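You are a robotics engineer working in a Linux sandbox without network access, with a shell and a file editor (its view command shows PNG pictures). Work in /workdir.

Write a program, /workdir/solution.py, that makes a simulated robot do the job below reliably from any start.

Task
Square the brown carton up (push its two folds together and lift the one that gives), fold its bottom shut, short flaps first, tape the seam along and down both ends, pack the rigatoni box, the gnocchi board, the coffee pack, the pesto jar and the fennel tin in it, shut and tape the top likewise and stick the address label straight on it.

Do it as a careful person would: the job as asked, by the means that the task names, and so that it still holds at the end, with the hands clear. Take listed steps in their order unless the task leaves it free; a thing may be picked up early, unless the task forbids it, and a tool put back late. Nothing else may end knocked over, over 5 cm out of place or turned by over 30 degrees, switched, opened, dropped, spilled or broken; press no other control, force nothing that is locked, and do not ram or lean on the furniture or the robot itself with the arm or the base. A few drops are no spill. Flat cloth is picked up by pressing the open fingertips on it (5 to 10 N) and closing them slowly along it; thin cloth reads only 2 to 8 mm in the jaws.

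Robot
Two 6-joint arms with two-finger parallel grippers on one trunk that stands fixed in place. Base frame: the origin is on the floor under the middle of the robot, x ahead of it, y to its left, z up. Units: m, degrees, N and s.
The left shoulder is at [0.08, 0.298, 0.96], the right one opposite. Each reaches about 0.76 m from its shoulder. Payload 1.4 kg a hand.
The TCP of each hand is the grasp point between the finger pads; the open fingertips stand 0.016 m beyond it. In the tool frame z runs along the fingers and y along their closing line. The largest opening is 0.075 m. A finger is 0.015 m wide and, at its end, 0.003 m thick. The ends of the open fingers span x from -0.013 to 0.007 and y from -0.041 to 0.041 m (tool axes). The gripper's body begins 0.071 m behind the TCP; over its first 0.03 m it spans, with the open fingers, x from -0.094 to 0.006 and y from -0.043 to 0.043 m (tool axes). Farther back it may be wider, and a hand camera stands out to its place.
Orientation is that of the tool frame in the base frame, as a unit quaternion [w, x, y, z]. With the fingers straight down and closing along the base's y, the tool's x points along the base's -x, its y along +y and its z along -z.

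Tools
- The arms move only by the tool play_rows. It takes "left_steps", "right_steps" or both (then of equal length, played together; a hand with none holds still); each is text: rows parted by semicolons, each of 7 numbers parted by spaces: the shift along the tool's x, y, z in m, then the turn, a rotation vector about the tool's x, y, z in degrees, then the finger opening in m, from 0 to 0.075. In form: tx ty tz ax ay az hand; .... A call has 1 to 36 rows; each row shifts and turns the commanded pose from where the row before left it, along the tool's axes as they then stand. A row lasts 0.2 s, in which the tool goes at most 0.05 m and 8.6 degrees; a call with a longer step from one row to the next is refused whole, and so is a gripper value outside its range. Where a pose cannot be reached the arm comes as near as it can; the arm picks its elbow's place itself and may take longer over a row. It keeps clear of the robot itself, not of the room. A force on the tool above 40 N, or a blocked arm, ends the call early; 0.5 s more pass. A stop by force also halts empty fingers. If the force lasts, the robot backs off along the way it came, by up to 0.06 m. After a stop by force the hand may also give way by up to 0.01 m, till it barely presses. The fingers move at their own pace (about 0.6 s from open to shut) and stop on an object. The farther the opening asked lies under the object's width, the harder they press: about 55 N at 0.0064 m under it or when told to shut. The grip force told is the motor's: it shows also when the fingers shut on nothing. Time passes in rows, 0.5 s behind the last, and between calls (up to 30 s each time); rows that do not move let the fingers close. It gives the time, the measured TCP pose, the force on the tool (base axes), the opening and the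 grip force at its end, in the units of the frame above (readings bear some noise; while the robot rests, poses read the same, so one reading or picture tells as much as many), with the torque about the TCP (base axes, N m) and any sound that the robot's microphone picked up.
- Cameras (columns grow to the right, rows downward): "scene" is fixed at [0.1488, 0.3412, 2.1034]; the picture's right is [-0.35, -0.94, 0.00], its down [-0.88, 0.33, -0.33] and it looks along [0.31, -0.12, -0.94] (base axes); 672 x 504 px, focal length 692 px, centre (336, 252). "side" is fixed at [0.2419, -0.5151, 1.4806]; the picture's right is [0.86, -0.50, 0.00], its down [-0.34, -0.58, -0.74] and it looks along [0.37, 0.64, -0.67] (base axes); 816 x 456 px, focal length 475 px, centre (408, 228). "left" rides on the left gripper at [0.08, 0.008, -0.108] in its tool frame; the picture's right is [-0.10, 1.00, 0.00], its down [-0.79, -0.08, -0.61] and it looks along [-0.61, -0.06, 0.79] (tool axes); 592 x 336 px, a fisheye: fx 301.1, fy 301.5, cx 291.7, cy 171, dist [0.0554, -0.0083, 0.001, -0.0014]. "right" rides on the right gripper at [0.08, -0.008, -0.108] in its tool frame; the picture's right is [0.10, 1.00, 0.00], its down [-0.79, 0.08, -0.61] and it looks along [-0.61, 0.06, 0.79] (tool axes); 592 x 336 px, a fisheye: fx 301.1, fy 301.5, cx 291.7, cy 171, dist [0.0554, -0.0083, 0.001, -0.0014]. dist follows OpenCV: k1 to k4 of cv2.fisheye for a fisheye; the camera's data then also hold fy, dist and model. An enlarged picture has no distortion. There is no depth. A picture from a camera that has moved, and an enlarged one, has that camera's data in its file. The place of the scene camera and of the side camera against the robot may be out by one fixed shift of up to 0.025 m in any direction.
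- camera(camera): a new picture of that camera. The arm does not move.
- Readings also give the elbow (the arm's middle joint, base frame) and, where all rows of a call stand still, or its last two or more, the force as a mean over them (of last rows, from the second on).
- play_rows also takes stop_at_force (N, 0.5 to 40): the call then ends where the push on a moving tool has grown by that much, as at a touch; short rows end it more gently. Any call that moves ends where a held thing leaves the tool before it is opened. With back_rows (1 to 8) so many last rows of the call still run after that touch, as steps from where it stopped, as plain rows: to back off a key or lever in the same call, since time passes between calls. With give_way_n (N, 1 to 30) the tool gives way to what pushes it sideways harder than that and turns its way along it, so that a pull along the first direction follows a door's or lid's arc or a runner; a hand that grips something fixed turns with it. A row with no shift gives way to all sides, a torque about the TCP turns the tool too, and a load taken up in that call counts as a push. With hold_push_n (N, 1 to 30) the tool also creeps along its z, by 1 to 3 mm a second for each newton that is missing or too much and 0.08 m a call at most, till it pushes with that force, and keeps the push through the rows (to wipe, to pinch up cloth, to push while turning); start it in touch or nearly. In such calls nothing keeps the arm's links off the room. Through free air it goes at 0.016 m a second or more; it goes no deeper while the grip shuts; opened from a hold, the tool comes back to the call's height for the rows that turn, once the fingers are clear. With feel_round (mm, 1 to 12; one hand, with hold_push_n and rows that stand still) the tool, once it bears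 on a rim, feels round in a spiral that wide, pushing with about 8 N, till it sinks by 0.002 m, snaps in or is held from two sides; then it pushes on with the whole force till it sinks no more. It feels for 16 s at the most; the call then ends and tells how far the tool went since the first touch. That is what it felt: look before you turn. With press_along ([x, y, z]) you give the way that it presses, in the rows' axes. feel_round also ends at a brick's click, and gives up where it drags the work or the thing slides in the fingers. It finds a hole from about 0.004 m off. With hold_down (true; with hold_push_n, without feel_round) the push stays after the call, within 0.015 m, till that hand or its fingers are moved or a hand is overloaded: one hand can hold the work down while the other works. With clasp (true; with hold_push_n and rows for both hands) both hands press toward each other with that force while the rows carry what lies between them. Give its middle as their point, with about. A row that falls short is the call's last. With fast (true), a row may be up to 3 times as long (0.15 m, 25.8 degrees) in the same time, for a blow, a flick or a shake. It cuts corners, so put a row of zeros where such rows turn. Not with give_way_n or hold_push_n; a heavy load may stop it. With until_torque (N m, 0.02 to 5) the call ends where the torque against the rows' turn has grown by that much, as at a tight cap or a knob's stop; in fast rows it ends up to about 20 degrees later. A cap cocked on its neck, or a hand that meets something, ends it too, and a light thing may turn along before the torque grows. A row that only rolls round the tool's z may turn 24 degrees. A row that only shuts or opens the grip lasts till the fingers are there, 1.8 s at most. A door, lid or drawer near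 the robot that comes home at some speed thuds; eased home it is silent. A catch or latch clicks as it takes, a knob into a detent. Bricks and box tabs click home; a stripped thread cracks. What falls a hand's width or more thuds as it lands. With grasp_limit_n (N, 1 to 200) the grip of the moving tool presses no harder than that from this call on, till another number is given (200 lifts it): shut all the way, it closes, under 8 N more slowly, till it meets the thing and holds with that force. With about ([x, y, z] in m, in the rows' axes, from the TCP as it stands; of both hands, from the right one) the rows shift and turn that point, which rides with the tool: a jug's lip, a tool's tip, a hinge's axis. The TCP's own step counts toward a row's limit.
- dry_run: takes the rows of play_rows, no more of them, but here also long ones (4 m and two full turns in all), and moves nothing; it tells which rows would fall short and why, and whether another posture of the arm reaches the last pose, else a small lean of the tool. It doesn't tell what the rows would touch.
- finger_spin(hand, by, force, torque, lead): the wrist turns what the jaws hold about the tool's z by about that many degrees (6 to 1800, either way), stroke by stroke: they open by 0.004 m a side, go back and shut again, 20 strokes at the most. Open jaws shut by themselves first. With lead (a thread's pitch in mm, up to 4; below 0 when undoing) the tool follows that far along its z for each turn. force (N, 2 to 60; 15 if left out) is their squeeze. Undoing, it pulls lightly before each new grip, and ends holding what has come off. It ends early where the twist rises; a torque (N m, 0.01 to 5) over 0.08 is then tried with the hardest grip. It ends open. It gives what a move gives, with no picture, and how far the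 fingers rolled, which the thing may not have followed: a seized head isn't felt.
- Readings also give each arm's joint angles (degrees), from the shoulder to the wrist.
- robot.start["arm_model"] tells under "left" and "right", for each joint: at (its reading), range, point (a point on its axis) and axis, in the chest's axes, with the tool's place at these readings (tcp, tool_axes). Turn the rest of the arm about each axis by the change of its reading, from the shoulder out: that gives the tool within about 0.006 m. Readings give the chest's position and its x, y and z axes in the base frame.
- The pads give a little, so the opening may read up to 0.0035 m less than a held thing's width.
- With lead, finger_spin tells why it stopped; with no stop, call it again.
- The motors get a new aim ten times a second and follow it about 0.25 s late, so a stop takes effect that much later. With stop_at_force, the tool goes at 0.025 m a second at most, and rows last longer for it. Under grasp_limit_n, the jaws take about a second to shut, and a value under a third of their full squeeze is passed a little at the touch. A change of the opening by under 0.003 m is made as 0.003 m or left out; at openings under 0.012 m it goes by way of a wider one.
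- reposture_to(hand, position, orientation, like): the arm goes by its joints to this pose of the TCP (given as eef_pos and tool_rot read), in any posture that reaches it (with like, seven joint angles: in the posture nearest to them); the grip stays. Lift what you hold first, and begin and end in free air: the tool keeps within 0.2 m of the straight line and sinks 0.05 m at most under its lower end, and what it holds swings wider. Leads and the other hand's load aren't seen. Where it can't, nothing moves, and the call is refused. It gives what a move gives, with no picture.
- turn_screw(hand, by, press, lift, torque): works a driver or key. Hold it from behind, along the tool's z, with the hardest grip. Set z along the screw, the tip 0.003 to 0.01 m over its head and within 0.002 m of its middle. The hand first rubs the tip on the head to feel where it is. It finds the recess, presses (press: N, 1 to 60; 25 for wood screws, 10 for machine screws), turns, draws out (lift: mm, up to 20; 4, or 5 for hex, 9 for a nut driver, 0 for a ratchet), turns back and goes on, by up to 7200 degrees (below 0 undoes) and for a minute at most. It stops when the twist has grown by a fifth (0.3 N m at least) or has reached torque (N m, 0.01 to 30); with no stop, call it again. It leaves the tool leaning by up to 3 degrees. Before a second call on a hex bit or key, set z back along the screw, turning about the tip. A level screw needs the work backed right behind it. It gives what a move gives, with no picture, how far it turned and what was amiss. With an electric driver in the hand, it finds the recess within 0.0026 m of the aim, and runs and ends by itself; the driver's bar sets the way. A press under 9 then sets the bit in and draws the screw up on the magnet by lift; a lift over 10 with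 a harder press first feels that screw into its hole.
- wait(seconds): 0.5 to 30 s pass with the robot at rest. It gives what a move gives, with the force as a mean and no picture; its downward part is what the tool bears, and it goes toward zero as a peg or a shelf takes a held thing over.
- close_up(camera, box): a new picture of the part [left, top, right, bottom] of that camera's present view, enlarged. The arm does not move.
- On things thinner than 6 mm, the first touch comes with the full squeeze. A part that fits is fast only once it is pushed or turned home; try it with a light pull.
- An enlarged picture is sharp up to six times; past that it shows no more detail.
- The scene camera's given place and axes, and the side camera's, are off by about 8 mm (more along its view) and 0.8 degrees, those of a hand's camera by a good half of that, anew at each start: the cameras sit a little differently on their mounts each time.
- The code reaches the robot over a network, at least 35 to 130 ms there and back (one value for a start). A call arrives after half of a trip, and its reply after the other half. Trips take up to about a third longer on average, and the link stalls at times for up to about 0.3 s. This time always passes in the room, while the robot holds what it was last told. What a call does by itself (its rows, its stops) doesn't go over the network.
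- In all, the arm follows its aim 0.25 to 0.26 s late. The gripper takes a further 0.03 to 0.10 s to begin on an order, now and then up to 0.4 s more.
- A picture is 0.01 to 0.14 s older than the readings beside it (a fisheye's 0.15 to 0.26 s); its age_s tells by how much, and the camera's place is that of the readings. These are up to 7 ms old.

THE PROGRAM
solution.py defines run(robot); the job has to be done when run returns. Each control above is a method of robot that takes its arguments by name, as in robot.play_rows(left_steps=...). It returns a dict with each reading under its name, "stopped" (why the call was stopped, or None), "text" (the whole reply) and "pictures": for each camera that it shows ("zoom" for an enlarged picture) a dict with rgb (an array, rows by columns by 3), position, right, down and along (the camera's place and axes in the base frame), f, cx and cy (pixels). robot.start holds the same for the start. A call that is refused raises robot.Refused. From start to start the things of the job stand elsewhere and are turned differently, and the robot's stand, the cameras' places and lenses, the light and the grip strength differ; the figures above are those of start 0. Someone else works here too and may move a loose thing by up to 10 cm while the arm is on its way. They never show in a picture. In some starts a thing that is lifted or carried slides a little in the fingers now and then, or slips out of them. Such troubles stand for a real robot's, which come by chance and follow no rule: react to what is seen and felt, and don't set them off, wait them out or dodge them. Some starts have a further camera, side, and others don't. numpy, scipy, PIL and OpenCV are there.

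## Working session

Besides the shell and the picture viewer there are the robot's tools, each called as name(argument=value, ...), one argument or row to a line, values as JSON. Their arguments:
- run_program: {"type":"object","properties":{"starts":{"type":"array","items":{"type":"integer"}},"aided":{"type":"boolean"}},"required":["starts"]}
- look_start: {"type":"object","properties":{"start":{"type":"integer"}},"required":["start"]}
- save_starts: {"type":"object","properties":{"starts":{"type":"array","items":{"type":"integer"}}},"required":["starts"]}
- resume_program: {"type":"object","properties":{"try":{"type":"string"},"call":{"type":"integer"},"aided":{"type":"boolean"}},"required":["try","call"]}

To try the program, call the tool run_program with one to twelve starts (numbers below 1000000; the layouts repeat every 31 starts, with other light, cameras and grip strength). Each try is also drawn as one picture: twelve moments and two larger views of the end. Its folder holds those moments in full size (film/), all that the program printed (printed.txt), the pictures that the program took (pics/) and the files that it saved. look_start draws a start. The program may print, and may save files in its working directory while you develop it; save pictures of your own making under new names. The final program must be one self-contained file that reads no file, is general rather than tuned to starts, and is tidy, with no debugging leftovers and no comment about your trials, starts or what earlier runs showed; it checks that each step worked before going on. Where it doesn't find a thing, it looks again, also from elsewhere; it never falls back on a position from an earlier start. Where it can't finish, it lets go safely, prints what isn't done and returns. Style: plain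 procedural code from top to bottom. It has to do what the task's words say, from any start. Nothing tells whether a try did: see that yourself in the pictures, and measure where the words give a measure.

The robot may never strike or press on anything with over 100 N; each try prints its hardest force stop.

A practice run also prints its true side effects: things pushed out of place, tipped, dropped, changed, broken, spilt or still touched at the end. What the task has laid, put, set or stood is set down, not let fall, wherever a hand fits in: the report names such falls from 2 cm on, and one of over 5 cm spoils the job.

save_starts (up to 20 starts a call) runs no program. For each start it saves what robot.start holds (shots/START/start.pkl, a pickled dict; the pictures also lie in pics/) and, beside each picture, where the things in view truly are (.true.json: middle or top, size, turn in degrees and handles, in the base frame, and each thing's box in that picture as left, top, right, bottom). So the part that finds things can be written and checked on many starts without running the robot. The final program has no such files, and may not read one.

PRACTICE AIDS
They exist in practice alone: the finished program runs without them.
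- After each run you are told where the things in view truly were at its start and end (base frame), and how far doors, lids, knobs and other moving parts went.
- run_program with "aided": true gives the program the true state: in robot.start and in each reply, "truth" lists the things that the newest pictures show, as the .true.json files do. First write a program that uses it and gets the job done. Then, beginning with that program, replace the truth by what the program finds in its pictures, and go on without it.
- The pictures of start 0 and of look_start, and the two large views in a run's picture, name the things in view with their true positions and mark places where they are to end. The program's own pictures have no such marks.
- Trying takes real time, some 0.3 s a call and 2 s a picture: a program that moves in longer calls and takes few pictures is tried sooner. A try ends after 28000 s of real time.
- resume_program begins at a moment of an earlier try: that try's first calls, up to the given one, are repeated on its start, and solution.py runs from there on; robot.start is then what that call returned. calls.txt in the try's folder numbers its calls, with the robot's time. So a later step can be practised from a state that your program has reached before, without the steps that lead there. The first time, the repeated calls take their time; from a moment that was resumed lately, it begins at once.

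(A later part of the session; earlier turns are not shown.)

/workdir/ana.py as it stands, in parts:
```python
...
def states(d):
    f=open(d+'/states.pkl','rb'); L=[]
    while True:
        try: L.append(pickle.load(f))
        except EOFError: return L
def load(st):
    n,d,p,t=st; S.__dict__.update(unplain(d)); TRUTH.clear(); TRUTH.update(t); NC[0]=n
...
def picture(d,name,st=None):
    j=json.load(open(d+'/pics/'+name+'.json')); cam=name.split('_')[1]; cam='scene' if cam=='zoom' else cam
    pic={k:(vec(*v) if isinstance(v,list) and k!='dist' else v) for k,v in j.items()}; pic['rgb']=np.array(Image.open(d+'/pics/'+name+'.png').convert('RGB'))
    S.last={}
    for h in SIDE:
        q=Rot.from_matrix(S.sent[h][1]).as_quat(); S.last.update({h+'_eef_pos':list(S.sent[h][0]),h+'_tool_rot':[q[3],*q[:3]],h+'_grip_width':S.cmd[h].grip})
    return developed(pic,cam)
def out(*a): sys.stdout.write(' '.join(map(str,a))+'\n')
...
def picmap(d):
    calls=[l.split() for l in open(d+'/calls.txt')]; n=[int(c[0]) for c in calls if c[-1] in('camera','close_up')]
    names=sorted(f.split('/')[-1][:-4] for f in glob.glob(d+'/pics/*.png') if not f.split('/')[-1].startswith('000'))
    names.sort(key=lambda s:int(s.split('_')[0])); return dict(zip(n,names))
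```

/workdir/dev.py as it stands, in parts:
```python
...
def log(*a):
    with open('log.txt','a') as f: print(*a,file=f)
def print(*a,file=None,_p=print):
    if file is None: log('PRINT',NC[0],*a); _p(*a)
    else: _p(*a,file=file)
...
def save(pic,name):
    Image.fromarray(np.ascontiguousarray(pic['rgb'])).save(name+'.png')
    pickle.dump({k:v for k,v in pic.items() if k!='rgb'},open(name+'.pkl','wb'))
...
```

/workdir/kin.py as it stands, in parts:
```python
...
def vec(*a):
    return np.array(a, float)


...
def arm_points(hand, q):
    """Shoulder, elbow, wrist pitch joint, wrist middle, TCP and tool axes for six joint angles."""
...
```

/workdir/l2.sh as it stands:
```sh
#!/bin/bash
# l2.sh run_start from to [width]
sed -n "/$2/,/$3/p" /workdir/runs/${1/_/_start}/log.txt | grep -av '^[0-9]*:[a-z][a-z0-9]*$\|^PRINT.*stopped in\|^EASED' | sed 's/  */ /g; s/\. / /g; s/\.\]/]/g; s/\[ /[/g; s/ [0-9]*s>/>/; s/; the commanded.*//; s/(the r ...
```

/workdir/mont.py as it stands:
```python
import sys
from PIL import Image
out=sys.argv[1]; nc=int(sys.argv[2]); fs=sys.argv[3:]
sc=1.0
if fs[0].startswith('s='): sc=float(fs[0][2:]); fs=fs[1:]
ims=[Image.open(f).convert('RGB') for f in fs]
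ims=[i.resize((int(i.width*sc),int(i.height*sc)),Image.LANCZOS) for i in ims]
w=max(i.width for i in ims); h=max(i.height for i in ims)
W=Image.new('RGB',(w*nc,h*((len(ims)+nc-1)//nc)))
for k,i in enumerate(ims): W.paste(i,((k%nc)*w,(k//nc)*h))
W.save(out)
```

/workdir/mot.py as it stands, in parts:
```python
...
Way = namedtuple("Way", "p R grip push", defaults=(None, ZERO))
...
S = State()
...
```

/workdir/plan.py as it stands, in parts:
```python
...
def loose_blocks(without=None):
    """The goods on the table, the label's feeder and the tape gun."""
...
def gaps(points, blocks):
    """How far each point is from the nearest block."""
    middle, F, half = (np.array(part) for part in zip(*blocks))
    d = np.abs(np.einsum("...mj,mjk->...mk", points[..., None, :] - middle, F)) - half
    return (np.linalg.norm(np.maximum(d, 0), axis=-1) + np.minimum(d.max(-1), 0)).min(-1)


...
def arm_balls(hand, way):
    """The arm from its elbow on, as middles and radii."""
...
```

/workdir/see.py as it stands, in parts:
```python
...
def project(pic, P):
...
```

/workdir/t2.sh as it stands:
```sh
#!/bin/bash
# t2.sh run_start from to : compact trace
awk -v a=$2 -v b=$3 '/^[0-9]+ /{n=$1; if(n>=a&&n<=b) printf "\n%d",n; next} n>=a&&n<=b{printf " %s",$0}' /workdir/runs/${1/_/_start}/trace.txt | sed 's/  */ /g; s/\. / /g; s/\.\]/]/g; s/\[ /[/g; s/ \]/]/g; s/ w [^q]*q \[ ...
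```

```bash
cd /workdir; for n in 1 2 4 6 8 10 11 12 13 15 16 17; do f=runs/061_start$n/trace.txt; echo -n "$n: "; grep -o 'real=[0-9.]*' $f | cut -d= -f2 | awk '{s+=$1} END{printf "%d calls %.0f s  ", NR, s}'; grep -c ' camera \| close_up ' $f; done; grep -n "^def find_good" -A32 see.py; grep -n "^GOODS" -B12 -A22 see.py; grep -n "^def unlike_table" -A12 see.py; grep -n "^def match" -A34 see.py
```

```text
1: 883 calls 7966 s  221
2: 112 calls 567 s  41
4: 616 calls 5077 s  147
6: 126 calls 747 s  46
8: 126 calls 751 s  46
10: 696 calls 6603 s  181
11: 788 calls 6364 s  217
12: 334 calls 2733 s  87
13: 94 calls 663 s  40
15: 578 calls 4997 s  137
16: 5 calls 18 s  3
17: 456 calls 4040 s  117
336:def find_good(pic, shape, near, half, level=TABLE, allowed=None):
337-    """Looks for one of the goods as it lies on that level, first roughly and then closely."""
338-    size, height, depth, colour = shape
339-    middle = vec(near[0], near[1], level + height)
340-    rough = match(pic, middle, half, 0.003, size, colour, range(0, 180, 9), depth, allowed)
341-    return match(pic, rough.p, 0.016, 0.0012, size, colour, rough.yaw + np.arange(-10, 11, 2), depth)
342-
343-
344-def lying(middle, yaw, angle=90, lower=OPEN):
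345-    """The carton on its side with its upper end toward the robot, for some angle between its walls."""
346-    F = rz(yaw) @ ry(-90)
347-    return Box(vec(middle[0], middle[1], TABLE + CARD + 0.085 * sin(angle)) + WALL / 2 * F @ Z, F, OPEN, lower, angle)
348-
349-
350-def standing(middle, yaw, upper=OPEN, lower=OPEN):
351-    return Box(vec(middle[0], middle[1], TABLE + WALL + (FLAP if lower == OPEN else CARD)), rz(yaw), upper, lower)
352-
353-
354-def middle_of(box):
355-    return on(box, 0, 0, -WALL / 2)
356-
357-
358-def find_flat_carton(pic):
359-    found = match(pic, vec(0.4, -0.1, TABLE + 0.007), (0.25, 0.3), 0.006, (0.28, 0.412), BROWN, range(-60, 61, 3))
360-    return lying(found.p, found.yaw, 2) if found.score > 1.1 else None
361-
362-
363-def fit_carton(pics, box):
364-    """Fits the carton to its outline in the pictures. Gives the share of the outline that agrees, the carton and its shape."""
365-    def misfit(x):
366-        parts = slabs(moved(box, x), x[3:])
367-        return np.concatenate([edge_misfit(pic, parts, found) / scale for pic, found, scale in zip(pics, edges, pixels)])
368-
316-    brightness = cv2.dilate(rgb.min(2), np.ones((3, 3), np.uint8))
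317-    return np.clip(brightness / (np.percentile(brightness, 92) + 1) * 4 - 2.4, 0, 1) * tinted((0.92, 1.1), (0.92, 1.15))(rgb)
318-
319-
320-def unlike_table(rgb):
321-    colours = np.log(rgb + 15)
322-    return np.clip(np.abs(colours - np.median(colours[rgb.min(2) >= np.median(rgb.min(2))], 0)).max(2) / 0.1 - 1.7, 0, 1)
323-
324-
325-BROWN, RED = tinted((0.68, 0.87), (0.3, 0.66)), tinted((0.1, 0.68), (0.1, 0.64))
326-LABEL, LABEL_LEVEL = (0.114, 0.076), TABLE + 0.075
327-Good = namedtuple("Good", "size height depth colour")
328:GOODS = {"rigatoni box": Good((0.125, 0.052), 0.042, 0.042, tinted((0.8, 0.98), (0.66, 0.89))),
329-         "gnocchi board": Good((0.12, 0.052), 0.016, 0.016, tinted((0.68, 0.83), (0.36, 0.64))),
330-         "coffee pack": Good((0.085, 0.05), 0.04, 0.04, RED),
331-         "pesto jar": Good((0.05,), 0.053, 0.0, tinted((0.82, 0.97), (0.3, 0.66))),
332-         "fennel tin": Good((0.054,), 0.04, 0.0, tinted((0.97, 1.12), (1.025, 1.25)))}
333-TOPPLED = {"pesto jar": Good((0.053, 0.05), 0.027, 0.0, unlike_table), "fennel tin": Good((0.054, 0.04), 0.028, 0.0, unlike_table)}
334-
335-
336-def find_good(pic, shape, near, half, level=TABLE, allowed=None):
337-    """Looks for one of the goods as it lies on that level, first roughly and then closely."""
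338-    size, height, depth, colour = shape
339-    middle = vec(near[0], near[1], level + height)
340-    rough = match(pic, middle, half, 0.003, size, colour, range(0, 180, 9), depth, allowed)
341-    return match(pic, rough.p, 0.016, 0.0012, size, colour, rough.yaw + np.arange(-10, 11, 2), depth)
342-
343-
344-def lying(middle, yaw, angle=90, lower=OPEN):
345-    """The carton on its side with its upper end toward the robot, for some angle between its walls."""
346-    F = rz(yaw) @ ry(-90)
347-    return Box(vec(middle[0], middle[1], TABLE + CARD + 0.085 * sin(angle)) + WALL / 2 * F @ Z, F, OPEN, lower, angle)
348-
349-
350-def standing(middle, yaw, upper=OPEN, lower=OPEN):
320:def unlike_table(rgb):
321-    colours = np.log(rgb + 15)
322-    return np.clip(np.abs(colours - np.median(colours[rgb.min(2) >= np.median(rgb.min(2))], 0)).max(2) / 0.1 - 1.7, 0, 1)
323-
324-
325-BROWN, RED = tinted((0.68, 0.87), (0.3, 0.66)), tinted((0.1, 0.68), (0.1, 0.64))
326-LABEL, LABEL_LEVEL = (0.114, 0.076), TABLE + 0.075
327-Good = namedtuple("Good", "size height depth colour")
328-GOODS = {"rigatoni box": Good((0.125, 0.052), 0.042, 0.042, tinted((0.8, 0.98), (0.66, 0.89))),
329-         "gnocchi board": Good((0.12, 0.052), 0.016, 0.016, tinted((0.68, 0.83), (0.36, 0.64))),
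330-         "coffee pack": Good((0.085, 0.05), 0.04, 0.04, RED),
331-         "pesto jar": Good((0.05,), 0.053, 0.0, tinted((0.82, 0.97), (0.3, 0.66))),
332-         "fennel tin": Good((0.054,), 0.04, 0.0, tinted((0.97, 1.12), (1.025, 1.25)))}
285:def match(pic, middle, half, pixel, size, colour, yaws, depth=0.0, allowed=None):
286-    """The best place for a level top of some colour, with sides of that depth. The score is 2 at the most."""
287-    rgb, seen, P = top_view(pic, middle, np.add(half, np.linalg.norm(size) / 2 + depth + 4 * pixel), pixel)
288-    a, b, strength = edge_field(cv2.GaussianBlur(np.log(rgb + 15), (0, 0), 0.7))
289-    a, b = (part * seen / (strength + 0.015 ** 2) for part in (a, b))
290-    tinted = colour(rgb) * seen
291-    within = (np.abs(P - middle)[..., :2] <= np.add(half, 1e-6)).all(2) & (True if allowed is None else allowed(P))
292-    eye, best = pic["position"] - middle, Find(middle, 0.0, -9.0)
293-    for yaw in yaws if len(size) > 1 else [0]:
294-        top = footprint(size, yaw)
295-        inside, band = stencil(np.vstack([top, top + (eye - top) * depth / (eye[2] + depth)]), pixel)
296-        ka, kb, weight = edge_field(inside)
297-        score = sum(cv2.filter2D(image.astype(np.float32), -1, kernel, borderType=cv2.BORDER_CONSTANT) for image, kernel in
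298-                    ((a, ka / weight.sum()), (b, kb / weight.sum()), (tinted, inside / inside.sum() - 0.5 * band / band.sum())))
299-        score = np.where(within, score, -9)
300-        at = np.unravel_index(score.argmax(), score.shape)
301-        if score[at] > best.score:
302-            best = Find(P[at], float(yaw), float(score[at]))
303-    return best
304-
305-
306-def tinted(green, blue):
307-    """A test for colours whose green and blue, as parts of their red, lie in these ranges."""
308-    def test(rgb):
309-        parts = (rgb[..., 1:] + 3) / (rgb[..., :1] + 3)
310-        low, high = np.transpose([green, blue])
311-        return np.clip(np.minimum(parts - low, high - parts) / 0.04 + 0.5, 0, 1).prod(-1)
312-    return test
313-
314-
315-def pale(rgb):
316-    brightness = cv2.dilate(rgb.min(2), np.ones((3, 3), np.uint8))
317-    return np.clip(brightness / (np.percentile(brightness, 92) + 1) * 4 - 2.4, 0, 1) * tinted((0.92, 1.1), (0.92, 1.15))(rgb)
318-
319-
```

```bash
cd /workdir; python3 - <<'E'
import re
for n in (10,1):
    marks=[(m.group(1),int(m.group(2)),m.group(3)) for m in re.finditer(r'<(\w+) (\d+) (\d+)s>',open(f'runs/061_start{n}/log.txt').read())]
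    rows=[(int(m.group(1)),m.group(2),float(m.group(3))) for m in re.finditer(r'^(\d+) (\w+) t=\S+ real=([\d.]+)',open(f'runs/061_start{n}/trace.txt').read(),re.M)]
    print(n,[(a,c,t,int(sum(r[2] for r in rows if r[0]<=c))) for a,c,t in marks])
    for k in set(r[1] for r in rows): print(k,len([r for r in rows if r[1]==k]),int(sum(r[2] for r in rows if r[1]==k)),end='; ')
    print()
E
./l2.sh 061_1 '<s5' '<s6' 1500; echo; ./l2.sh 061_10 '<s5' '<s6' 1500; echo;  ./l2.sh 061_15 '<s5' '<s6' 1500; echo; ./l2.sh 061_4 '<s5' '<s6' 1500
```

```text
10 [('s0', 58, '96', 308), ('s1', 81, '153', 531), ('s2', 93, '175', 611), ('s3', 134, '256', 941), ('turn0', 145, '278', 1026), ('turn0', 238, '455', 1788), ('s4', 311, '606', 2653), ('s5', 335, '648', 2880), ('s6', 512, '997', 4390), ('s7', 562, '1095', 4987), ('turn1', 573, '1117', 5100), ('s8', 655, '1284', 6188), ('label', 662, '1292', 6217)]
wait 9 243; reposture_to 4 10; camera 119 240; play_rows 502 5985; close_up 62 122; 
1 [('s0', 50, '66', 242), ('s1', 73, '127', 466), ('s2', 85, '149', 551), ('s3', 136, '250', 941), ('turn0', 147, '271', 1022), ('turn0', 234, '441', 1765), ('s4', 305, '586', 2547), ('s5', 329, '628', 2779), ('s6', 623, '1180', 5064), ('s7', 674, '1277', 5697), ('turn1', 685, '1298', 5807), ('turn1', 769, '1466', 6830), ('s8', 842, '1614', 7614), ('label', 849, '1622', 7640)]
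wait 9 243; reposture_to 3 8; camera 142 280; play_rows 650 7267; close_up 79 165; 
<s5 329>|!! 330 row 12 (left): the arm was blocked|331:STOP bbf=90 lbf=90 rbf=90 rw=90|!! 333 the left forearm leant on something, up to 7 N|cof 1.37 e[1 4] -0 0.08 0.05|l cof 1.6/-4/2|miss coffee pack|cof 1.09 e[1 3] 1 0.08 0.05|l cof 1.6/-1/-1|miss coffee pack|r cof 1.3/-3/3|in [1 -0 -0]|l gno 1.7/-0/-1|rig 1.40 e[-0 3] 1 0.12 0.05|l gno 1.4/4/-2|l gno 1.6/-0/-2|rig 1.39 e[1 4] -1 0.12 0.05|l gno 1.4/4/-2|l gno 1.6/-2/-1|l gno 1.3/47/2|PRINT 450 the gnocchi board moved|l gno 1.4/4/-2|r gno 1.3/16/4|in [1 -0 -0]|l rig 1.5/-6/-2|r rig 1.3/-2/3|in [1 -1 1]|l fen 1.5/-3/3|r fen 1.5/-6/-0|in [7 8 8]|l pes 1.5/-3/-0|miss pesto jar|pes 1.18 e[2 1] 32 0.05 0.05|r pes 1.2/6/2|!! 560 row 5 (right): the held thing left the tool|561:STOP bbf=90 fbf=90 lbf=90|miss pesto jar|pes 1.16 e[4 3] 33 0.05 0.05|l pes 1.1/-30/-2|PRINT 572 the pesto jar moved|miss pesto jar|pes 1.18 e[3 2] 37 0.05 0.05|l pes 1.1/-31/0|miss pesto jar|pes 1.21 e[4 4] 8 0.05 0.05|l pes 1.1/23/-4|miss pesto jar|pes 1.13 e[1 2] -51 0.05 0.05|r pes 1.2/3/-1|in [-0 -1 1]|L623 43,-16/2 s0.78|<s6 623>

<s5 335>|l rig 1.0/-1/1|miss rigatoni box|rig 1.27 e[1 1] 1 0.12 0.05|r rig 1.1/1/0|in [1 -1 8]|l pes 0.6/11/-18|PRINT 373 the pesto jar moved|l pes 1.7/-3/3|miss pesto jar|pes 1.12 e[3 2] -80 0.05 0.05|r pes 1.1/8/-1|!! 399 row 4 (right): the held thing left the tool|400:STOP bbf=90 fbf=90 lbf=90|miss pesto jar|pes 1.13 e[6 2] -84 0.05 0.05|r pes 1.0/23/-2|in [0 0 -2]|l cof 1.7/1/-1|miss coffee pack|cof 1.15 e[-1 0] -0 0.08 0.05|r cof 1.1/1/-1|in [2 0 1]|l fen 1.4/2/-0|r fen 1.6/-1/-3|in [1 -0 1]|l gno 0.9/1/-3|r gno 1.2/0/1|in [1 0 2]|L512 43,-17/0 s0.69|<s6 512>

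<s5 313>|r pes 1.3/0/3|in [1 -2 -2]|l rig 1.1/-5/1|r rig 1.3/-1/2|in [1 0 0]|l fen 1.3/-6/3|miss fennel tin|fen 1.08 e[2 8] -23 0.05 0.04|r fen 0.9/32/-2|PRINT 375 the fennel tin moved|miss fennel tin|fen 1.06 e[6 2] -35 0.05 0.04|l fen 1.0/13/1|miss fennel tin|fen 1.07 e[2 6] -58 0.05 0.04|r fen 0.9/32/-2|in [1 0 0]|l cof 1.6/-4/0|miss coffee pack|r cof 1.4/-2/3|in [1 1 -1]|l gno 1.5/-1/-1|r gno 1.4/0/3|in [1 -0 0]|L470 41,-17/2 s0.66 btf=5|<s6 470>

<s5 335>|l fen 0.7/-34/17|PRINT 341 the fennel tin moved|fen 1.42 e[-1 3] 5 0.05|l fen 1.1/1/-0|r fen 1.7/-0/-4|in [4 -1 -2]|l rig 1.6/2/-2|r rig 1.3/8/3|in [1 1 -1]|l gno 1.6/0/2|r gno 1.4/6/3|in [2 -1 -1]|l pes 1.5/-3/-2|r pes 1.6/0/-6|in [2 -1 -2]|l cof 1.3/-3/4|!! 465 row 3 (left): the held thing left the tool|466:STOP btf=5 fbf=90 lbf=90|l cof 1.4/1/1|L496 35,-17/32 s0.63 off [-83 -1] btf=5|L507 43,-17/1 s0.74 btf=5|r cof 1.2/-2/3|in [4 2 -0]|L524 43,-17/1 s0.77|<s6 524>
```

```bash
cd /workdir; cat ana.py | head -40; ./t2.sh 061_1 329 362 170 | head -50; ls runs/061_start1/pics | head -3; ls runs/061_start1/pics | wc -l
```

```text
import pickle,sys,glob,numpy as np
src=''.join(open(f).read() for f in ['kin.py','mot.py','see.py','plan.py','job.py','pack.py'])+open('dev.py').read()
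exec(src)
def states(d):
    f=open(d+'/states.pkl','rb'); L=[]
    while True:
        try: L.append(pickle.load(f))
        except EOFError: return L
def load(st):
    n,d,p,t=st; S.__dict__.update(unplain(d)); TRUTH.clear(); TRUTH.update(t); NC[0]=n
import json
def picture(d,name,st=None):
    j=json.load(open(d+'/pics/'+name+'.json')); cam=name.split('_')[1]; cam='scene' if cam=='zoom' else cam
    pic={k:(vec(*v) if isinstance(v,list) and k!='dist' else v) for k,v in j.items()}; pic['rgb']=np.array(Image.open(d+'/pics/'+name+'.png').convert('RGB'))
    S.last={}
    for h in SIDE:
        q=Rot.from_matrix(S.sent[h][1]).as_quat(); S.last.update({h+'_eef_pos':list(S.sent[h][0]),h+'_tool_rot':[q[3],*q[:3]],h+'_grip_width':S.cmd[h].grip})
    return developed(pic,cam)
def out(*a): sys.stdout.write(' '.join(map(str,a))+'\n')
log=lambda *a:0
def picmap(d):
    calls=[l.split() for l in open(d+'/calls.txt')]; n=[int(c[0]) for c in calls if c[-1] in('camera','close_up')]
    names=sorted(f.split('/')[-1][:-4] for f in glob.glob(d+'/pics/*.png') if not f.split('/')[-1].startswith('000'))
    names.sort(key=lambda s:int(s.split('_')[0])); return dict(zip(n,names))
330 l [.176 .284 .99] e [38 -48 -2] ff [0 0 0] F [1 2 0] r [.176 -.284 .99] e [40 -17 -3] ff [0 0 0] F [-1 0 -3] !! stopped in row 12 (left hand): the arm was blocked; th
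333 l [.176 .284 .99] e [2 -1 0] ff [0 0 0] F [1 2 4] r [.176 -.284 .99] e [2 -1 0] ff [0 0 0] F [1 -2 4]  ['the left forearm leant on something, up to 7 N']
338 l [.438 .214 .905] e [-1 1 0] ff [0 0 0] F [6 -1 0]
339 l [.438 .214 .817] e [0 0 1] ff [0 0 0] F [0 -1 2]
341 l [.439 .195 .749] e [0 2 2] ff [0 0 0] F [0 2 2]
342 l [.439 .195 .749] e [0 1 0] ff [0 0 0] F [0 0 0]
343 l [.439 .195 .779] e [-1 1 -2] ff [0 0 0] F [1 0 -4]
344 l [.43 .122 .764] e [-1 -2 5] ff [0 0 0] F [-1 1 12]
345 l [.43 .122 .746] e [3 -4 3] ff [0 0 0] F [2 0 4]
346 l [.43 .122 .746] e [2 -3 1] ff [0 0 0] F [-2 1 2]
347 l [.418 .132 .924] e [0 0 -2] ff [0 0 0] F [0 0 -4]
348 l [.176 .284 .99] e [3 0 0] ff [0 0 0] F [2 2 3]
351 l [.42 .129 .905] e [2 1 -1] ff [0 0 0] F [-5 2 -1]
352 l [.42 .129 .817] e [1 0 1] ff [0 0 0] F [0 0 1]
354 l [.434 .117 .749] e [0 0 0] ff [0 0 0] F [-5 2 2]
355 l [.434 .117 .749] e [0 -1 0] ff [0 0 0] F [0 0 0]
356 l [.434 .117 .779] e [-1 0 -3] ff [0 0 0] F [0 0 -4]
357 l [.407 .084 .764] e [-1 -1 3] ff [0 0 0] F [0 1 1]
358 l [.407 .084 .746] e [-1 -1 3] ff [0 0 0] F [0 0 4]
359 l [.407 .084 .746] e [-1 -1 1] ff [0 0 0] F [1 -1 1]
360 l [.392 .089 .924] e [-1 -1 -2] ff [0 0 0] F [-2 2 -2]
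361 l [.176 .284 .99] e [1 0 1] ff [0 0 0] F [1 -2 0]
000_left.json
000_left.png
000_right.json
450
```

```bash
cd /workdir; export OMP_NUM_THREADS=1 OPENBLAS_NUM_THREADS=1; cat > t.py <<'E'
exec(open('ana.py').read())
def at(d,n):
    L=states(d); st=[s for s in L if s[0]<=n][-1]; load(st); return st
d='runs/061_start1'; pm=picmap(d)
ims=[]
for d,n in (('runs/061_start1',349),('runs/061_start1',362),('runs/061_start10',388),('runs/061_start15',362)):
    pm=picmap(d); k=min(k for k in pm if k>=n and 'scene' in pm[k]); at(d,k); out(d,k,pm[k])
    im=Image.open(d+'/pics/'+pm[k]+'.png'); pic=picture(d,pm[k]); u,v=project(pic,vec(0.42,0.05,0.76)); ims.append(im.crop((int(u-140),int(v-105),int(u+140),int(v+105))).resize((560,420),Image.BICUBIC))
M=Image.new('RGB',(1120,840))
for i,im in enumerate(ims): M.paste(im,(560*(i%2),420*(i//2)))
M.save('v/m.png')
E
python3 t.py
```

```text
runs/061_start1 349 394_scene
runs/061_start1 362 407_scene
runs/061_start10 391 436_scene
runs/061_start15 371 415_scene
```

View /workdir/v/m.png

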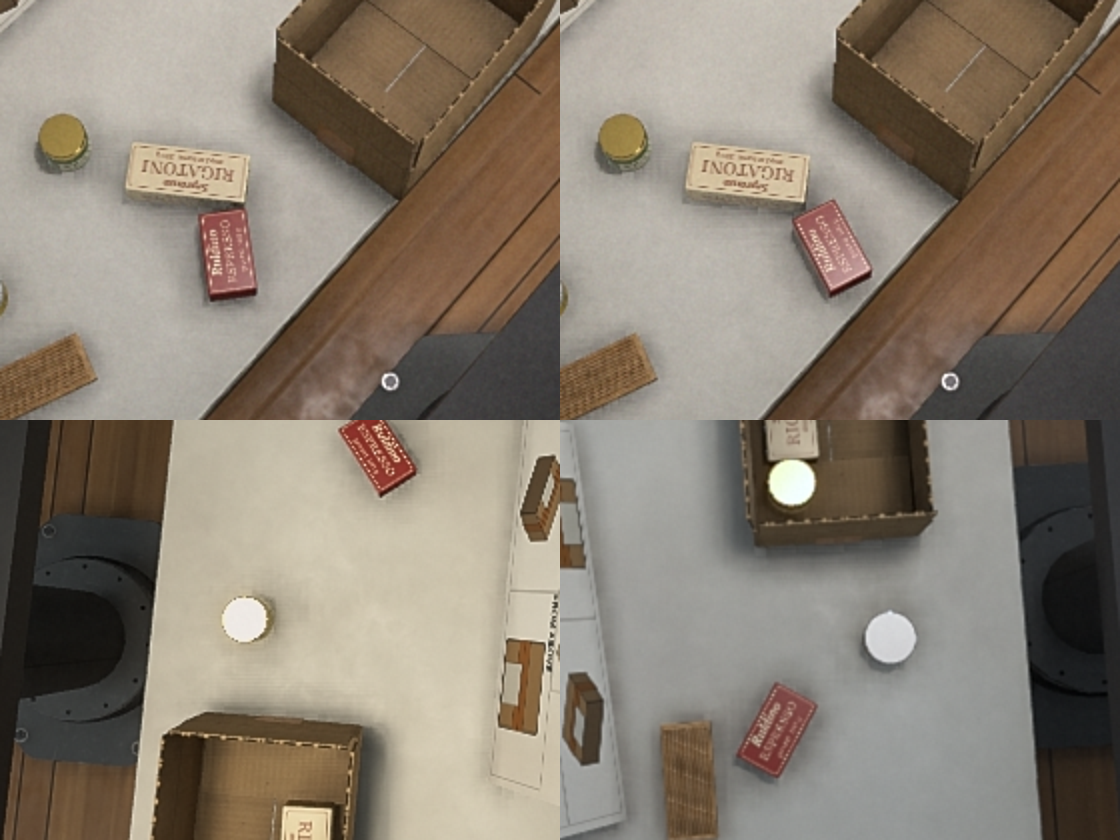

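```bash
cd /workdir; ./l2.sh 061_11 '<s5' 'END' 2600; echo; ./l2.sh 061_17 '<s5' 'END' 1200; echo;  ./l2.sh 061_12 '<s4' 'END' 700
```

```text
<s5 343>|l pes 1.7/-6/2|miss pesto jar|pes 1.26 e[9 10] -36 0.05 0.05|l pes 1.1/-23/-12|pes 1.35 e[232 137] -64 0.05 0.05|l rig 1.6/3/-0|!! 381 row 3 (left): F 40 N |382:STOP bbf=90 fbf=90 lbf=90|rig 1.38 e[-13 -9] -1 0.12 0.05|pes 1.35 e[230 138] -63 0.05 0.05|r rig 1.1/41/-1|PRINT 392 the rigatoni box moved|rig 1.39 e[-18 -8] -1 0.12 0.05|pes 1.35 e[231 138] -64 0.05 0.05|r rig 1.0/33/-1|PRINT 401 the rigatoni box moved|rig 1.35 e[-7 -5] 11 0.12 0.05|pes 1.35 e[231 138] -64 0.05 0.05|l rig 0.8/-8/23|PRINT 410 the rigatoni box moved|pes 1.35 e[239 148] -61 0.05 0.05|l fen 1.4/-2/1|pes 1.33 e[239 148] -59 0.05 0.05|r fen 1.0/-60/9|PRINT 432 the fennel tin moved|pes 1.35 e[238 148] -59 0.05 0.05|l fen 0.8/-2/-1|pes 1.34 e[239 149] -58 0.05 0.05|r fen 1.7/-3/3|in [-5 4 -4]|pes 1.33 e[238 150] -57 0.05 0.05|l rig 0.8/-4/7|!! 475 row 2 (left): F 40 N |476:STOP bbf=90 fbf=90 lbf=90|rig 1.41 e[3 -5] 9 0.12 0.05|pes 1.34 e[262 145] -49 0.05 0.05|l rig 0.9/-4/23|PRINT 486 the rigatoni box moved|pes 1.35 e[261 145] -49 0.05 0.05|l rig 0.9/-6/18|pes 1.34 e[266 145] -46 0.05 0.05|l rig 1.0/-4/-8|pes 1.34 e[270 146] -49 0.05 0.05|l cof 1.7/-5/1|pes 1.35 e[270 146] -49 0.05 0.05|miss coffee pack|l cof 1.3/-0/1|pes 1.35 e[271 147] -48 0.05 0.05|miss coffee pack|cof 1.03 e[0 2] -0 0.08 0.05|l cof 1.7/-1/1|cof 1.35 e[0 2] 1 0.08 0.05|pes 1.35 e[257 175] -46 0.05 0.05|r cof 1.4/1/-1|in [-2 4 1]|pes 1.35 e[256 177] -23 0.05 0.05|plan pes 3|l pes 1.1/35/2|PRINT 579 the pesto jar moved|pes 1.33 e[255 177] -24 0.05 0.05|l gno 1.6/-6/-1|gno 1.56 e[-8 -6] -10 0.12 0.05|miss pesto jar|pes 1.34 e[51 221] -64 0.05 0.05|l gno 1.3/10/7|pes 1.44 e[-27 91] 4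 0.05 0.05|l gno 1.6/-0/1|pes 1.34 e[59 124] 35 0.05 0.05|l gno 1.7/-4/1|gno 1.60 e[-10 -5] -8 0.12 0.05|miss pesto jar|pes 1.10 e[2 -14] -60 0.05 0.05|r gno 1.0/16/-8|!! 646 row 2 (right): the held thing left the tool|647:STOP bbf=90 fbf=90 lbf=90|gno 1.40 e[56 -381] 49 0.12 0.05|miss pesto jar|pes 1.07 e[11 -7] -65 0.05 0.05|plan pes 28|l pes 1.0/39/-12|PRINT 657 the pesto jar moved|gno 1.38 e[56 -382] 49 0.12 0.05|miss pesto jar|pes 1.07 e[11 -7] -65 0.05 0.05|plan pes 28|l pes 0.9/37/-9|PRINT 667 the fingers did not get round the pesto jar|gno 1.40 e[83 -409] 49 0.12 0.05|miss pesto jar|pes 1.12 e[3 -7] 62 0.05 0.05|L677 44,-16/0 s0.55 off [22 -27]|L688 39,-15/-1 s0.55|plan pes 24|l pes 0.9/16/9|miss gnocchi board|gno 1.27 e[40 -407] 45 0.12 0.05|miss pesto jar|pes 1.23 e[8 9] 40 0.05 0.05|L706 39,-17/-1 s0.62 off [0 -21]|l pes 1.1/-22/-9|gno 1.30 e[-74 313] -39 0.12 0.05|miss pesto jar|pes 1.16 e[9 9] -4 0.05 0.05|r pes 1.0/5

<s5 321>|r pes 1.7/6/-6|in [-1 -2 -3]|l rig 1.5/-0/2|miss rigatoni box|rig 1.27 e[-1 3] 1 0.12 0.05|r rig 1.4/-2/1|in [0 0 -3]|l gno 1.6/1/2|r gno 1.4/-1/0|in [-0 -2 -1]|l fen 0.6/-38/6|PRINT 398 the fennel tin moved|l fen 0.6/-37/4|r fen 1.3/4/-1|in [-0 5 7]|l cof 1.1/-11/-4|!! 443 row 10 (left): the arm was blocked|444:STOP bbf=90 fbf=90 lbf=90 rw=90|!! 447 row 3 (left): the arm was blocked (forearm on something outside)|448:STOP bbf=90 rbf=90 rw=90|!! 449 row 3 (left): the arm was blocked (forearm on something outside)|450:STOP bbf=90 rbf=90 rw=90|pack_goods find_goods go_to_rest get_to|!! 451 the left forearm leant on something, up to 27 N | hardest press of base, trunk or arm so far: 45 N|!! 452 row 3 (left): the arm was blocked|453:STOP bbf=90 rbf=90 rw=90|!! 454 the left forearm leant on something, up to 10 N | hardest press of base, trunk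 or arm so far: 45 N|!! 455 row 3 (left): the arm was blocked (forearm on something outside)|456:STOP bbf=90 rbf=90 rw=90|END 456 883.7

<s4 303>|L315 43,-7/-0 s0.72|L327 42,-17/-0 s0.70 off [-15 2] btf=7|<s5 327>|!! 328 row 11 (left): the arm was blocked (forearm on something outside)|329:STOP bbf=90 btf=7 ftf=-2 lbf=90 rbf=90 rw=90|!! 331 the left forearm leant on something, up to 12 N| ~~~~^^^^^^^| File "solution.py", line 2128, in main| whole(robot)| ~~~~~^^^^^^^| File "solution.py", line 1992, in run| box = steps[0][1](box)| File "solution.py", line 1841, in pack_goods| seen = [name for name in find_goods(box, errands) if errands[name] < 8]| ~~~~~~~~~~^^^^^^^^^^^^^^| File "solution.py", line 1741, in find_goods| seen = [name for name in names if spot_good(pic, name, False)]| ~~~~~~~~~^^^^^^^^^^^^^^^^^^| File "solution.py
```

```bash
cd /workdir; cat kin.py | sed -n 45,100p; for x in "1 326 333" "12 324 331" "17 440 449"; do set -- $x; echo "== $1"; awk -v a=$2 -v b=$3 '/^[0-9]/{n=$1} n>=a&&n<=b&&/^    l/{print n,$0}' runs/061_start$1/trace.txt | sed -E 's/ +/ /g; s/rot .* F /F /' | cut -c1-170; done
```

```text
    return np.degrees(Rot.from_matrix(R).as_rotvec())


def wrap(a):
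    return (a + 180.0) % 360.0 - 180.0


def sin(a):
    return np.sin(np.radians(a))


def cos(a):
    return np.cos(np.radians(a))


def ramp(a, xs, ys):
    return float(np.interp(a, xs, ys))


def bearing(v):
    return np.degrees(np.arctan2(v[1], v[0]))


def arm_points(hand, q):
    """Shoulder, elbow, wrist pitch joint, wrist middle, TCP and tool axes for six joint angles."""
    s = SIDE[hand]
    A = rz(-s * q[0])
    shoulder = vec(0.06, 0.3 * s, 0.96) + A @ vec(0.02, 0, 0)
    elbow = shoulder + A @ ry(q[1]) @ vec(0, 0, 0.264)
    pitch = elbow + A @ ry(q[1] + q[2]) @ vec(-0.06, 0, 0.245)
    wrist = pitch + A @ ry(q[1] + q[2] + q[3]) @ vec(0, 0, 0.074)
    R = A @ ry(q[1] + q[2] + q[3] - 180) @ rx(s * (q[4] - 90)) @ DOWN @ rz(-s * q[5])
    return shoulder, elbow, pitch, wrist, wrist + R @ WRIST_TO_TCP, R


def solve_arm(hand, p, R):
    """Joint angles for a TCP pose and the smallest margin to a limit in degrees (below 0: out of reach)."""
    s = SIDE[hand]
    w = p - R @ WRIST_TO_TCP - vec(0.06, 0.3 * s, 0.96)
    az = np.degrees(np.arctan2(w[1], w[0]))
    M = rz(-az) @ R
    z = M[:, 2]
    yaw = np.degrees(np.arcsin(np.clip(z[1], -1, 1)))
    phi = wrap(np.degrees(np.arctan2(-z[0], -z[2])) + 45) - 45
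    N = (ry(phi) @ rx(yaw) @ DOWN).T @ M
    roll = np.degrees(np.arctan2(N[1, 0], N[0, 0]))
    r = np.hypot(w[0], w[1]) - 0.02 + 0.074 * np.sin(np.radians(phi))
    h = w[2] + 0.074 * np.cos(np.radians(phi))
    a, b, d = 0.264, 0.25224, np.hypot(r, h)
    c = (d * d - a * a - b * b) / (2 * a * b)
    bend = np.arccos(np.clip(c, -1, 1))
    q2 = np.degrees(np.arctan2(r, h) - np.arctan2(b * np.sin(bend), a + b * np.cos(bend)))
    q3 = np.degrees(bend) + 13.76
    q = vec(-s * az, q2, q3, phi + 180 - q2 - q3, 90 + s * yaw, -s * roll)
    margin = min((q - LIMITS[:, 0]).min(), (LIMITS[:, 1] - q).min(), (a + b - d) * 1000)
    return q, margin
== 1
326 l cmd [0.36 0.04 0.969] err [ 1. 1. -2.] F [ 3. -1. -1.] w 0.0747 q [36.8, 10.1, 0.0, 95.0, 51.6, 76.1, -21.8]
330 l cmd [0.176 0.284 0.99 ] err [ 38. -48. -2.] F [1. 2. 0.] w 0.0747 q [23.6, -43.2, 0.0, 129.3, 67.4, 90.8, 6.3]
333 l cmd [0.176 0.284 0.99 ] err [ 2. -1. 0.] F [1. 2. 4.] w 0.0747 q [8.4, -55.0, 0.0, 131.0, 75.8, 88.8, 3.2]
== 12
324 l cmd [0.36 0.04 0.969] err [ 1. 1. -2.] F [ 5. -3. 2.] w 0.0750 q [38.5, 9.8, 0.0, 94.7, 49.7, 79.2, -20.0]
328 l cmd [0.176 0.284 0.99 ] err [ 38. -52. -4.] F [ 0. 2. -3.] w 0.0750 q [27.4, -43.6, 0.0, 128.9, 65.8, 94.3, 9.4]
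331 l cmd [0.176 0.284 0.99 ] err [3. 1. 2.] F [1. 2. 1.] w 0.0750 q [10.7, -55.8, 0.0, 129.6, 75.4, 92.7, 5.8]
== 17
440 l cmd [0.418 0.039 0.753] err [ 15. -12. 18.] F [-5. 2. 9.] w 0.0498 q [44.3, 33.5, 0.0, 132.5, -44.0, 110.5, 14.0]
441 l cmd [0.418 0.039 0.753] err [ 2. -4. 2.] F [-0. -0. 2.] w 0.0748 q [44.3, 34.0, 0.0, 132.7, -40.3, 109.7, 14.5]
442 l cmd [0.375 0.054 0.912] err [ 1. -1. -1.] F [ 0. 1. -4.] w 0.0748 q [47.3, -1.6, 0.0, 131.9, -2.3, 111.5, 16.6]
443 l cmd [0.176 0.284 0.99 ] err [ 71. -82. -15.] F [-0. 1. -1.] w 0.0748 q [41.7, -39.7, 0.0, 132.9, 49.4, 109.6, 21.8]
446 l cmd [0.248 0.202 0.976] err [0. 0. 0.] F [ 1. -1. 1.] w 0.0748 q [41.7, -39.8, 0.0, 132.9, 49.3, 109.6, 21.8]
447 l cmd [0.207 0.21 1.052] err [ 32. -1. -66.] F [ 7. -3. 3.] w 0.0748 q [42.5, -39.8, 0.0, 129.7, 54.6, 110.7, 23.8]
449 l cmd [0.176 0.284 0.99 ] err [ 59. -69. -7.] F [10. 12. -1.] w 0.0748 q [41.9, -40.3, 0.0, 130.1, 56.1, 110.7, 24.1]
```

```bash
cd /workdir; python3 mont.py v/m.png 3 s=0.6 runs/061_start1/p331_STOP.png runs/061_start12/p329_STOP.png runs/061_start17/p444_STOP.png runs/061_start17/p448_STOP.png runs/061_start11/p382_STOP.png runs/061_start11/p476_STOP.png
```

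```text
Traceback (most recent call last):
  File "/workdir/mont.py", line 6, in <module>
    ims=[Image.open(f).convert('RGB') for f in fs]
         ~~~~~~~~~~^^^
FileNotFoundError: [Errno 2] No such file or directory: 'runs/061_start1/p331_STOP.png'
```

View /workdir/v/m.png

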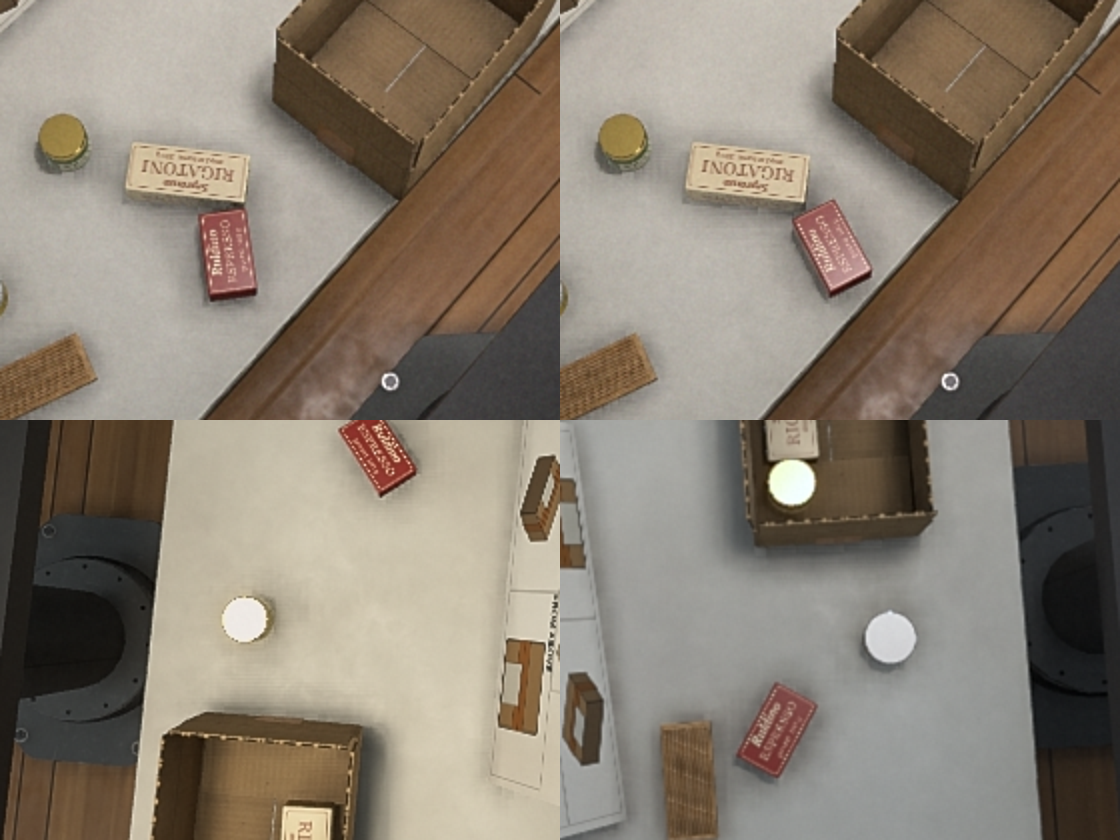

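```bash
cd /workdir; for x in "11 372 381" "11 467 475" ; do set -- $x; echo "== $1"; awk -v a=$2 -v b=$3 '/^[0-9]/{n=$1} n>=a&&n<=b&&/^    l/{print n,$0}' runs/061_start$1/trace.txt | sed -E 's/ +/ /g; s/rot .* F /F /' | cut -c1-170; done; ./l2.sh 061_2 '<s0' END 700;  awk -v a=50 -v b=53 '/^[0-9]/{n=$1} n>=a&&n<=b&&/^    [lr]/{print n,$0}' runs/061_start2/trace.txt | sed -E 's/ +/ /g' | cut -c1-190; ls runs/061_start11/*STOP* runs/061_start2/*STOP*.png | head -20
```

```text
== 11
373 l cmd [0.42 0.455 0.905] err [-2. 1. -1.] F [ 0. -1. 0.] w 0.0746 q [-22.3, 24.7, 0.0, 86.7, 64.0, 102.7, 71.7]
374 l cmd [0.42 0.455 0.818] err [-3. 1. -0.] F [-0. -0. 2.] w 0.0746 q [-22.4, 30.2, 0.0, 98.9, 46.2, 102.7, 71.7]
376 l cmd [0.418 0.473 0.751] err [-2. 0. -0.] F [0. 0. 2.] w 0.0746 q [-24.7, 39.0, 0.0, 102.2, 33.7, 102.7, 69.9]
377 l cmd [0.418 0.473 0.751] err [-2. 1. -1.] F [-0. -0. 1.] w 0.0514 q [-24.7, 39.2, 0.0, 102.0, 33.9, 102.7, 69.9]
378 l cmd [0.418 0.473 0.781] err [-3. 0. -3.] F [-0. 1. -4.] w 0.0514 q [-24.7, 35.6, 0.0, 100.5, 39.2, 102.7, 69.9]
379 l cmd [0.397 0.099 0.766] err [ 5. -3. 8.] F [-3. 2. 14.] w 0.0509 q [31.1, 33.1, 0.0, 106.9, 23.2, 91.6, 8.7]
380 l cmd [0.397 0.099 0.748] err [15. -6. 15.] F [-2. 2. 27.] w 0.0510 q [30.9, 34.9, 0.0, 107.5, 18.6, 92.1, 8.6]
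381 l cmd [0.397 0.099 0.748] err [11. -4. 12.] F [-1. -1. 21.] w 0.0750 q [30.9, 35.2, 0.0, 107.3, 19.8, 92.0, 8.5]
== 11
467 l cmd [0.438 0.102 0.905] err [-1. 0. 2.] F [-6. 3. -1.] w 0.0750 q [28.4, 31.6, 0.0, 75.9, 62.6, 100.0, 47.8]
468 l cmd [0.438 0.102 0.818] err [-1. -0. 2.] F [0. 0. 2.] w 0.0750 q [28.4, 36.6, 0.0, 88.2, 45.5, 99.9, 48.0]
470 l cmd [0.452 0.115 0.751] err [-2. 0. 3.] F [-4. 2. 4.] w 0.0750 q [26.1, 44.4, 0.0, 91.2, 34.4, 100.0, 45.8]
471 l cmd [0.452 0.115 0.751] err [1. 1. 2.] F [ 2. -1. 3.] w 0.0514 q [25.9, 44.3, 0.0, 91.8, 33.1, 99.9, 45.3]
472 l cmd [0.452 0.115 0.781] err [-1. 1. -2.] F [ 3. -1. -5.] w 0.0510 q [25.9, 41.3, 0.0, 90.3, 38.1, 99.9, 45.3]
473 l cmd [0.397 0.099 0.766] err [ 8. -5. 6.] F [ 3. -0. 10.] w 0.0512 q [31.1, 33.5, 0.0, 106.9, 22.2, 91.4, 8.6]
474 l cmd [0.397 0.099 0.748] err [ 21. -13. 15.] F [ 2. 1. 21.] w 0.0517 q [31.0, 35.2, 0.0, 107.3, 16.6, 91.3, 8.6]
475 l cmd [0.397 0.099 0.748] err [ 27. -15. 17.] F [-2. 3. 5.] w 0.0749 q [31.1, 35.2, 0.0, 107.3, 15.4, 92.1, 8.5]
<s0 50>|!! 52 row 6 (right): F 42 N |53:STOP rw=2|L64 47,-14/14 s0.85 a2|!! 66 row 6 (right): F 41 N |67:STOP rw=2|L78 47,-14/14 s0.84 a3|!! 80 row 6 (right): F 41 N |81:STOP rw=2|L92 47,-14/14 g1 s0.84 a2|!! 94 row 6 (right): F 42 N |95:STOP rw=2|L106 47,-14/14 g1 s0.81 a2|PRINT 106 Not done (the folds do not give): squaring the carton up, standing it bottom up, folding the bottom,|square_up need|END 112 173.1
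51 l cmd [0.418 0.073 0.841] err [ 0. 1. -1.] rot [ 0. -1. -0.] ff [0. 0. 0.] F [-6. 3. -0.] w 0.0000 q [24.2, 33.4, 0.0, 91.0, 41.6, 78.5, 35.8]
51 r cmd [ 0.523 -0.357 0.844] err [-2. -3. -1.] rot [ -4. -14. -0.] ff [0. 0. 0.] F [10. -2. 0.] w 0.0148 q [-13.8, 54.1, 0.0, 53.8, 68.4, 66.0, -26.9]
52 l cmd [0.418 0.073 0.745] err [-1. -1. 1.] rot [ 0. -0. -0.] ff [0. 0. 0.] F [ 0. -0. -2.] w 0.0000 q [24.5, 43.7, 0.0, 97.4, 25.1, 78.5, 36.1]
52 r cmd [ 0.523 -0.357 0.748] err [-5. 10. 46.] rot [ 3. -6. -3.] ff [0. 0. 0.] F [-2. -1. 9.] w 0.0145 q [-14.5, 69.7, 0.0, 38.1, 77.6, 60.7, -25.1]
runs/061_start11/p381_STOP.pkl
runs/061_start11/p381_STOP.png
runs/061_start11/p475_STOP.pkl
runs/061_start11/p475_STOP.png
runs/061_start11/p646_STOP.pkl
runs/061_start11/p646_STOP.png
runs/061_start2/p052_STOP.png
runs/061_start2/p066_STOP.png
runs/061_start2/p080_STOP.png
runs/061_start2/p094_STOP.png
```

```bash
cd /workdir; python3 mont.py v/m.png 2 s=0.7 runs/061_start11/p381_STOP.png runs/061_start11/p475_STOP.png runs/061_start2/p052_STOP.png runs/061_start17/p443_STOP.png
```

```text
(no output)
```

View /workdir/v/m.png

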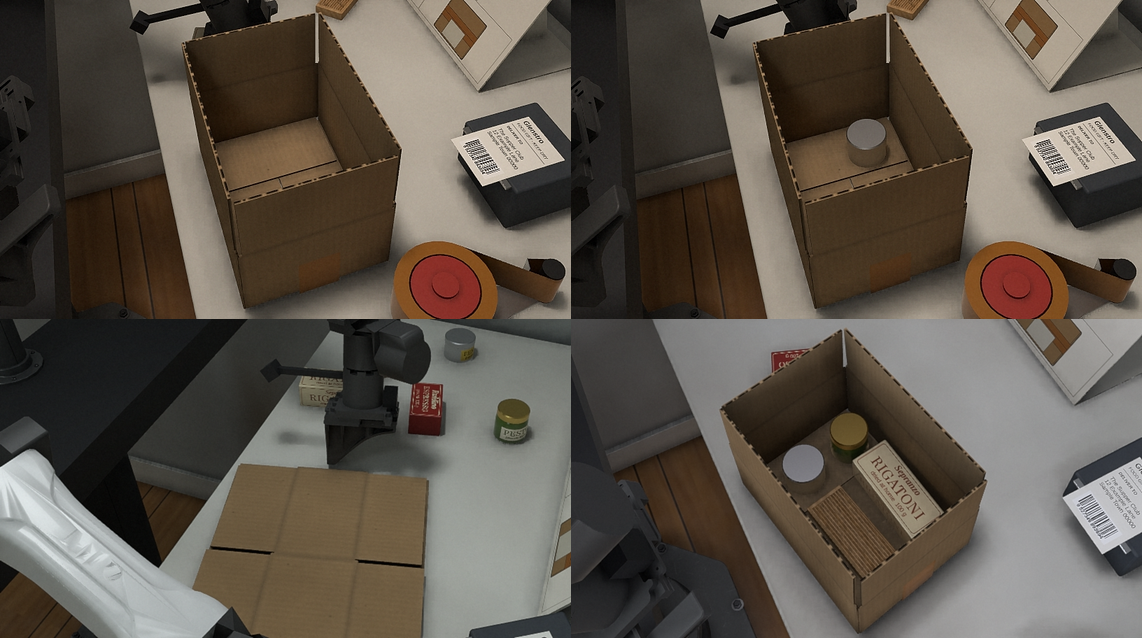

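```bash
cd /workdir; export OMP_NUM_THREADS=1 OPENBLAS_NUM_THREADS=1; cat > t.py <<'E'
exec(open('ana.py').read())
def at(d,n):
    L=states(d); st=[s for s in L if s[0]<=n][-1]; load(st); return st
d='runs/061_start2'; at(d,51)
out(S.label,S.gun,S.edge,S.errors['right'][:9])
q=vec(-14.5, 69.7, 38.1, 77.6, 60.7, -25.1)+S.errors['right'][:6]
w=Way(*arm_points('right',q)[4:],0.0145); P,r=arm_balls('right',w)
for b in loose_blocks()[-3:]: g=gaps(P,[b])-r; out(g.argmin(),g.min().round(3),P[g.argmin()])
out(w.p)
for k in TRUTH: 
    if 'label' in k or 'gun' in k or 'feed' in k or 'print' in k: out(k,TRUTH[k].get('centre'),TRUTH[k].get('size'),TRUTH[k].get('yaw'))
pm=picmap(d); k=min(k for k in pm if k>=40 and 'scene' in pm[k]); out(pm[k])
Image.open(d+'/pics/'+pm[k]+'.png').save('v/m.png')
E
python3 t.py; grep -A4 '^52 ' runs/061_start2/trace.txt | tail -2 | cut -c1-600
```

```text
Find(p=array([ 0.731, -0.216,  0.815]), yaw=np.float64(33.0), score=1.5155448913574219) Find(p=array([ 0.521, -0.402,  0.792]), yaw=np.float64(10.0), score=1.5712382793426514) 0.2700000000000002 [ 0.743  0.58   0.048 -0.318  2.006 -1.86  -0.004 -0.003  0.004]
5 0.147 [ 0.58  -0.341  0.875]
8 -0.01 [ 0.518 -0.354  0.788]
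10 0.031 [ 0.525 -0.37   0.81 ]
[ 0.519 -0.352  0.803]
address label [0.735, -0.213, 0.815] [0.076, 0.114, 0.0] -58.0
red tape gun [0.489, -0.416, 0.769] [0.307, 0.125, 0.058] 10.0
label feeder [0.757, -0.199, 0.777] [0.12, 0.118, 0.075] -58.0
058_scene
    !! stopped in row 6 (right hand): the force on the tool passed its limit at 42 N (the readings are from after the stop); the commanded pose is now the measured one ['stopped in row 6 (right hand): the force on the tool passed its limit at 42 N (the readings are from after the stop); the commanded pose is now the measured one']
53 close_up t=73.7 real=2.7 {'camera': 'side', 'box': [178, 133, 543, 337]}
```

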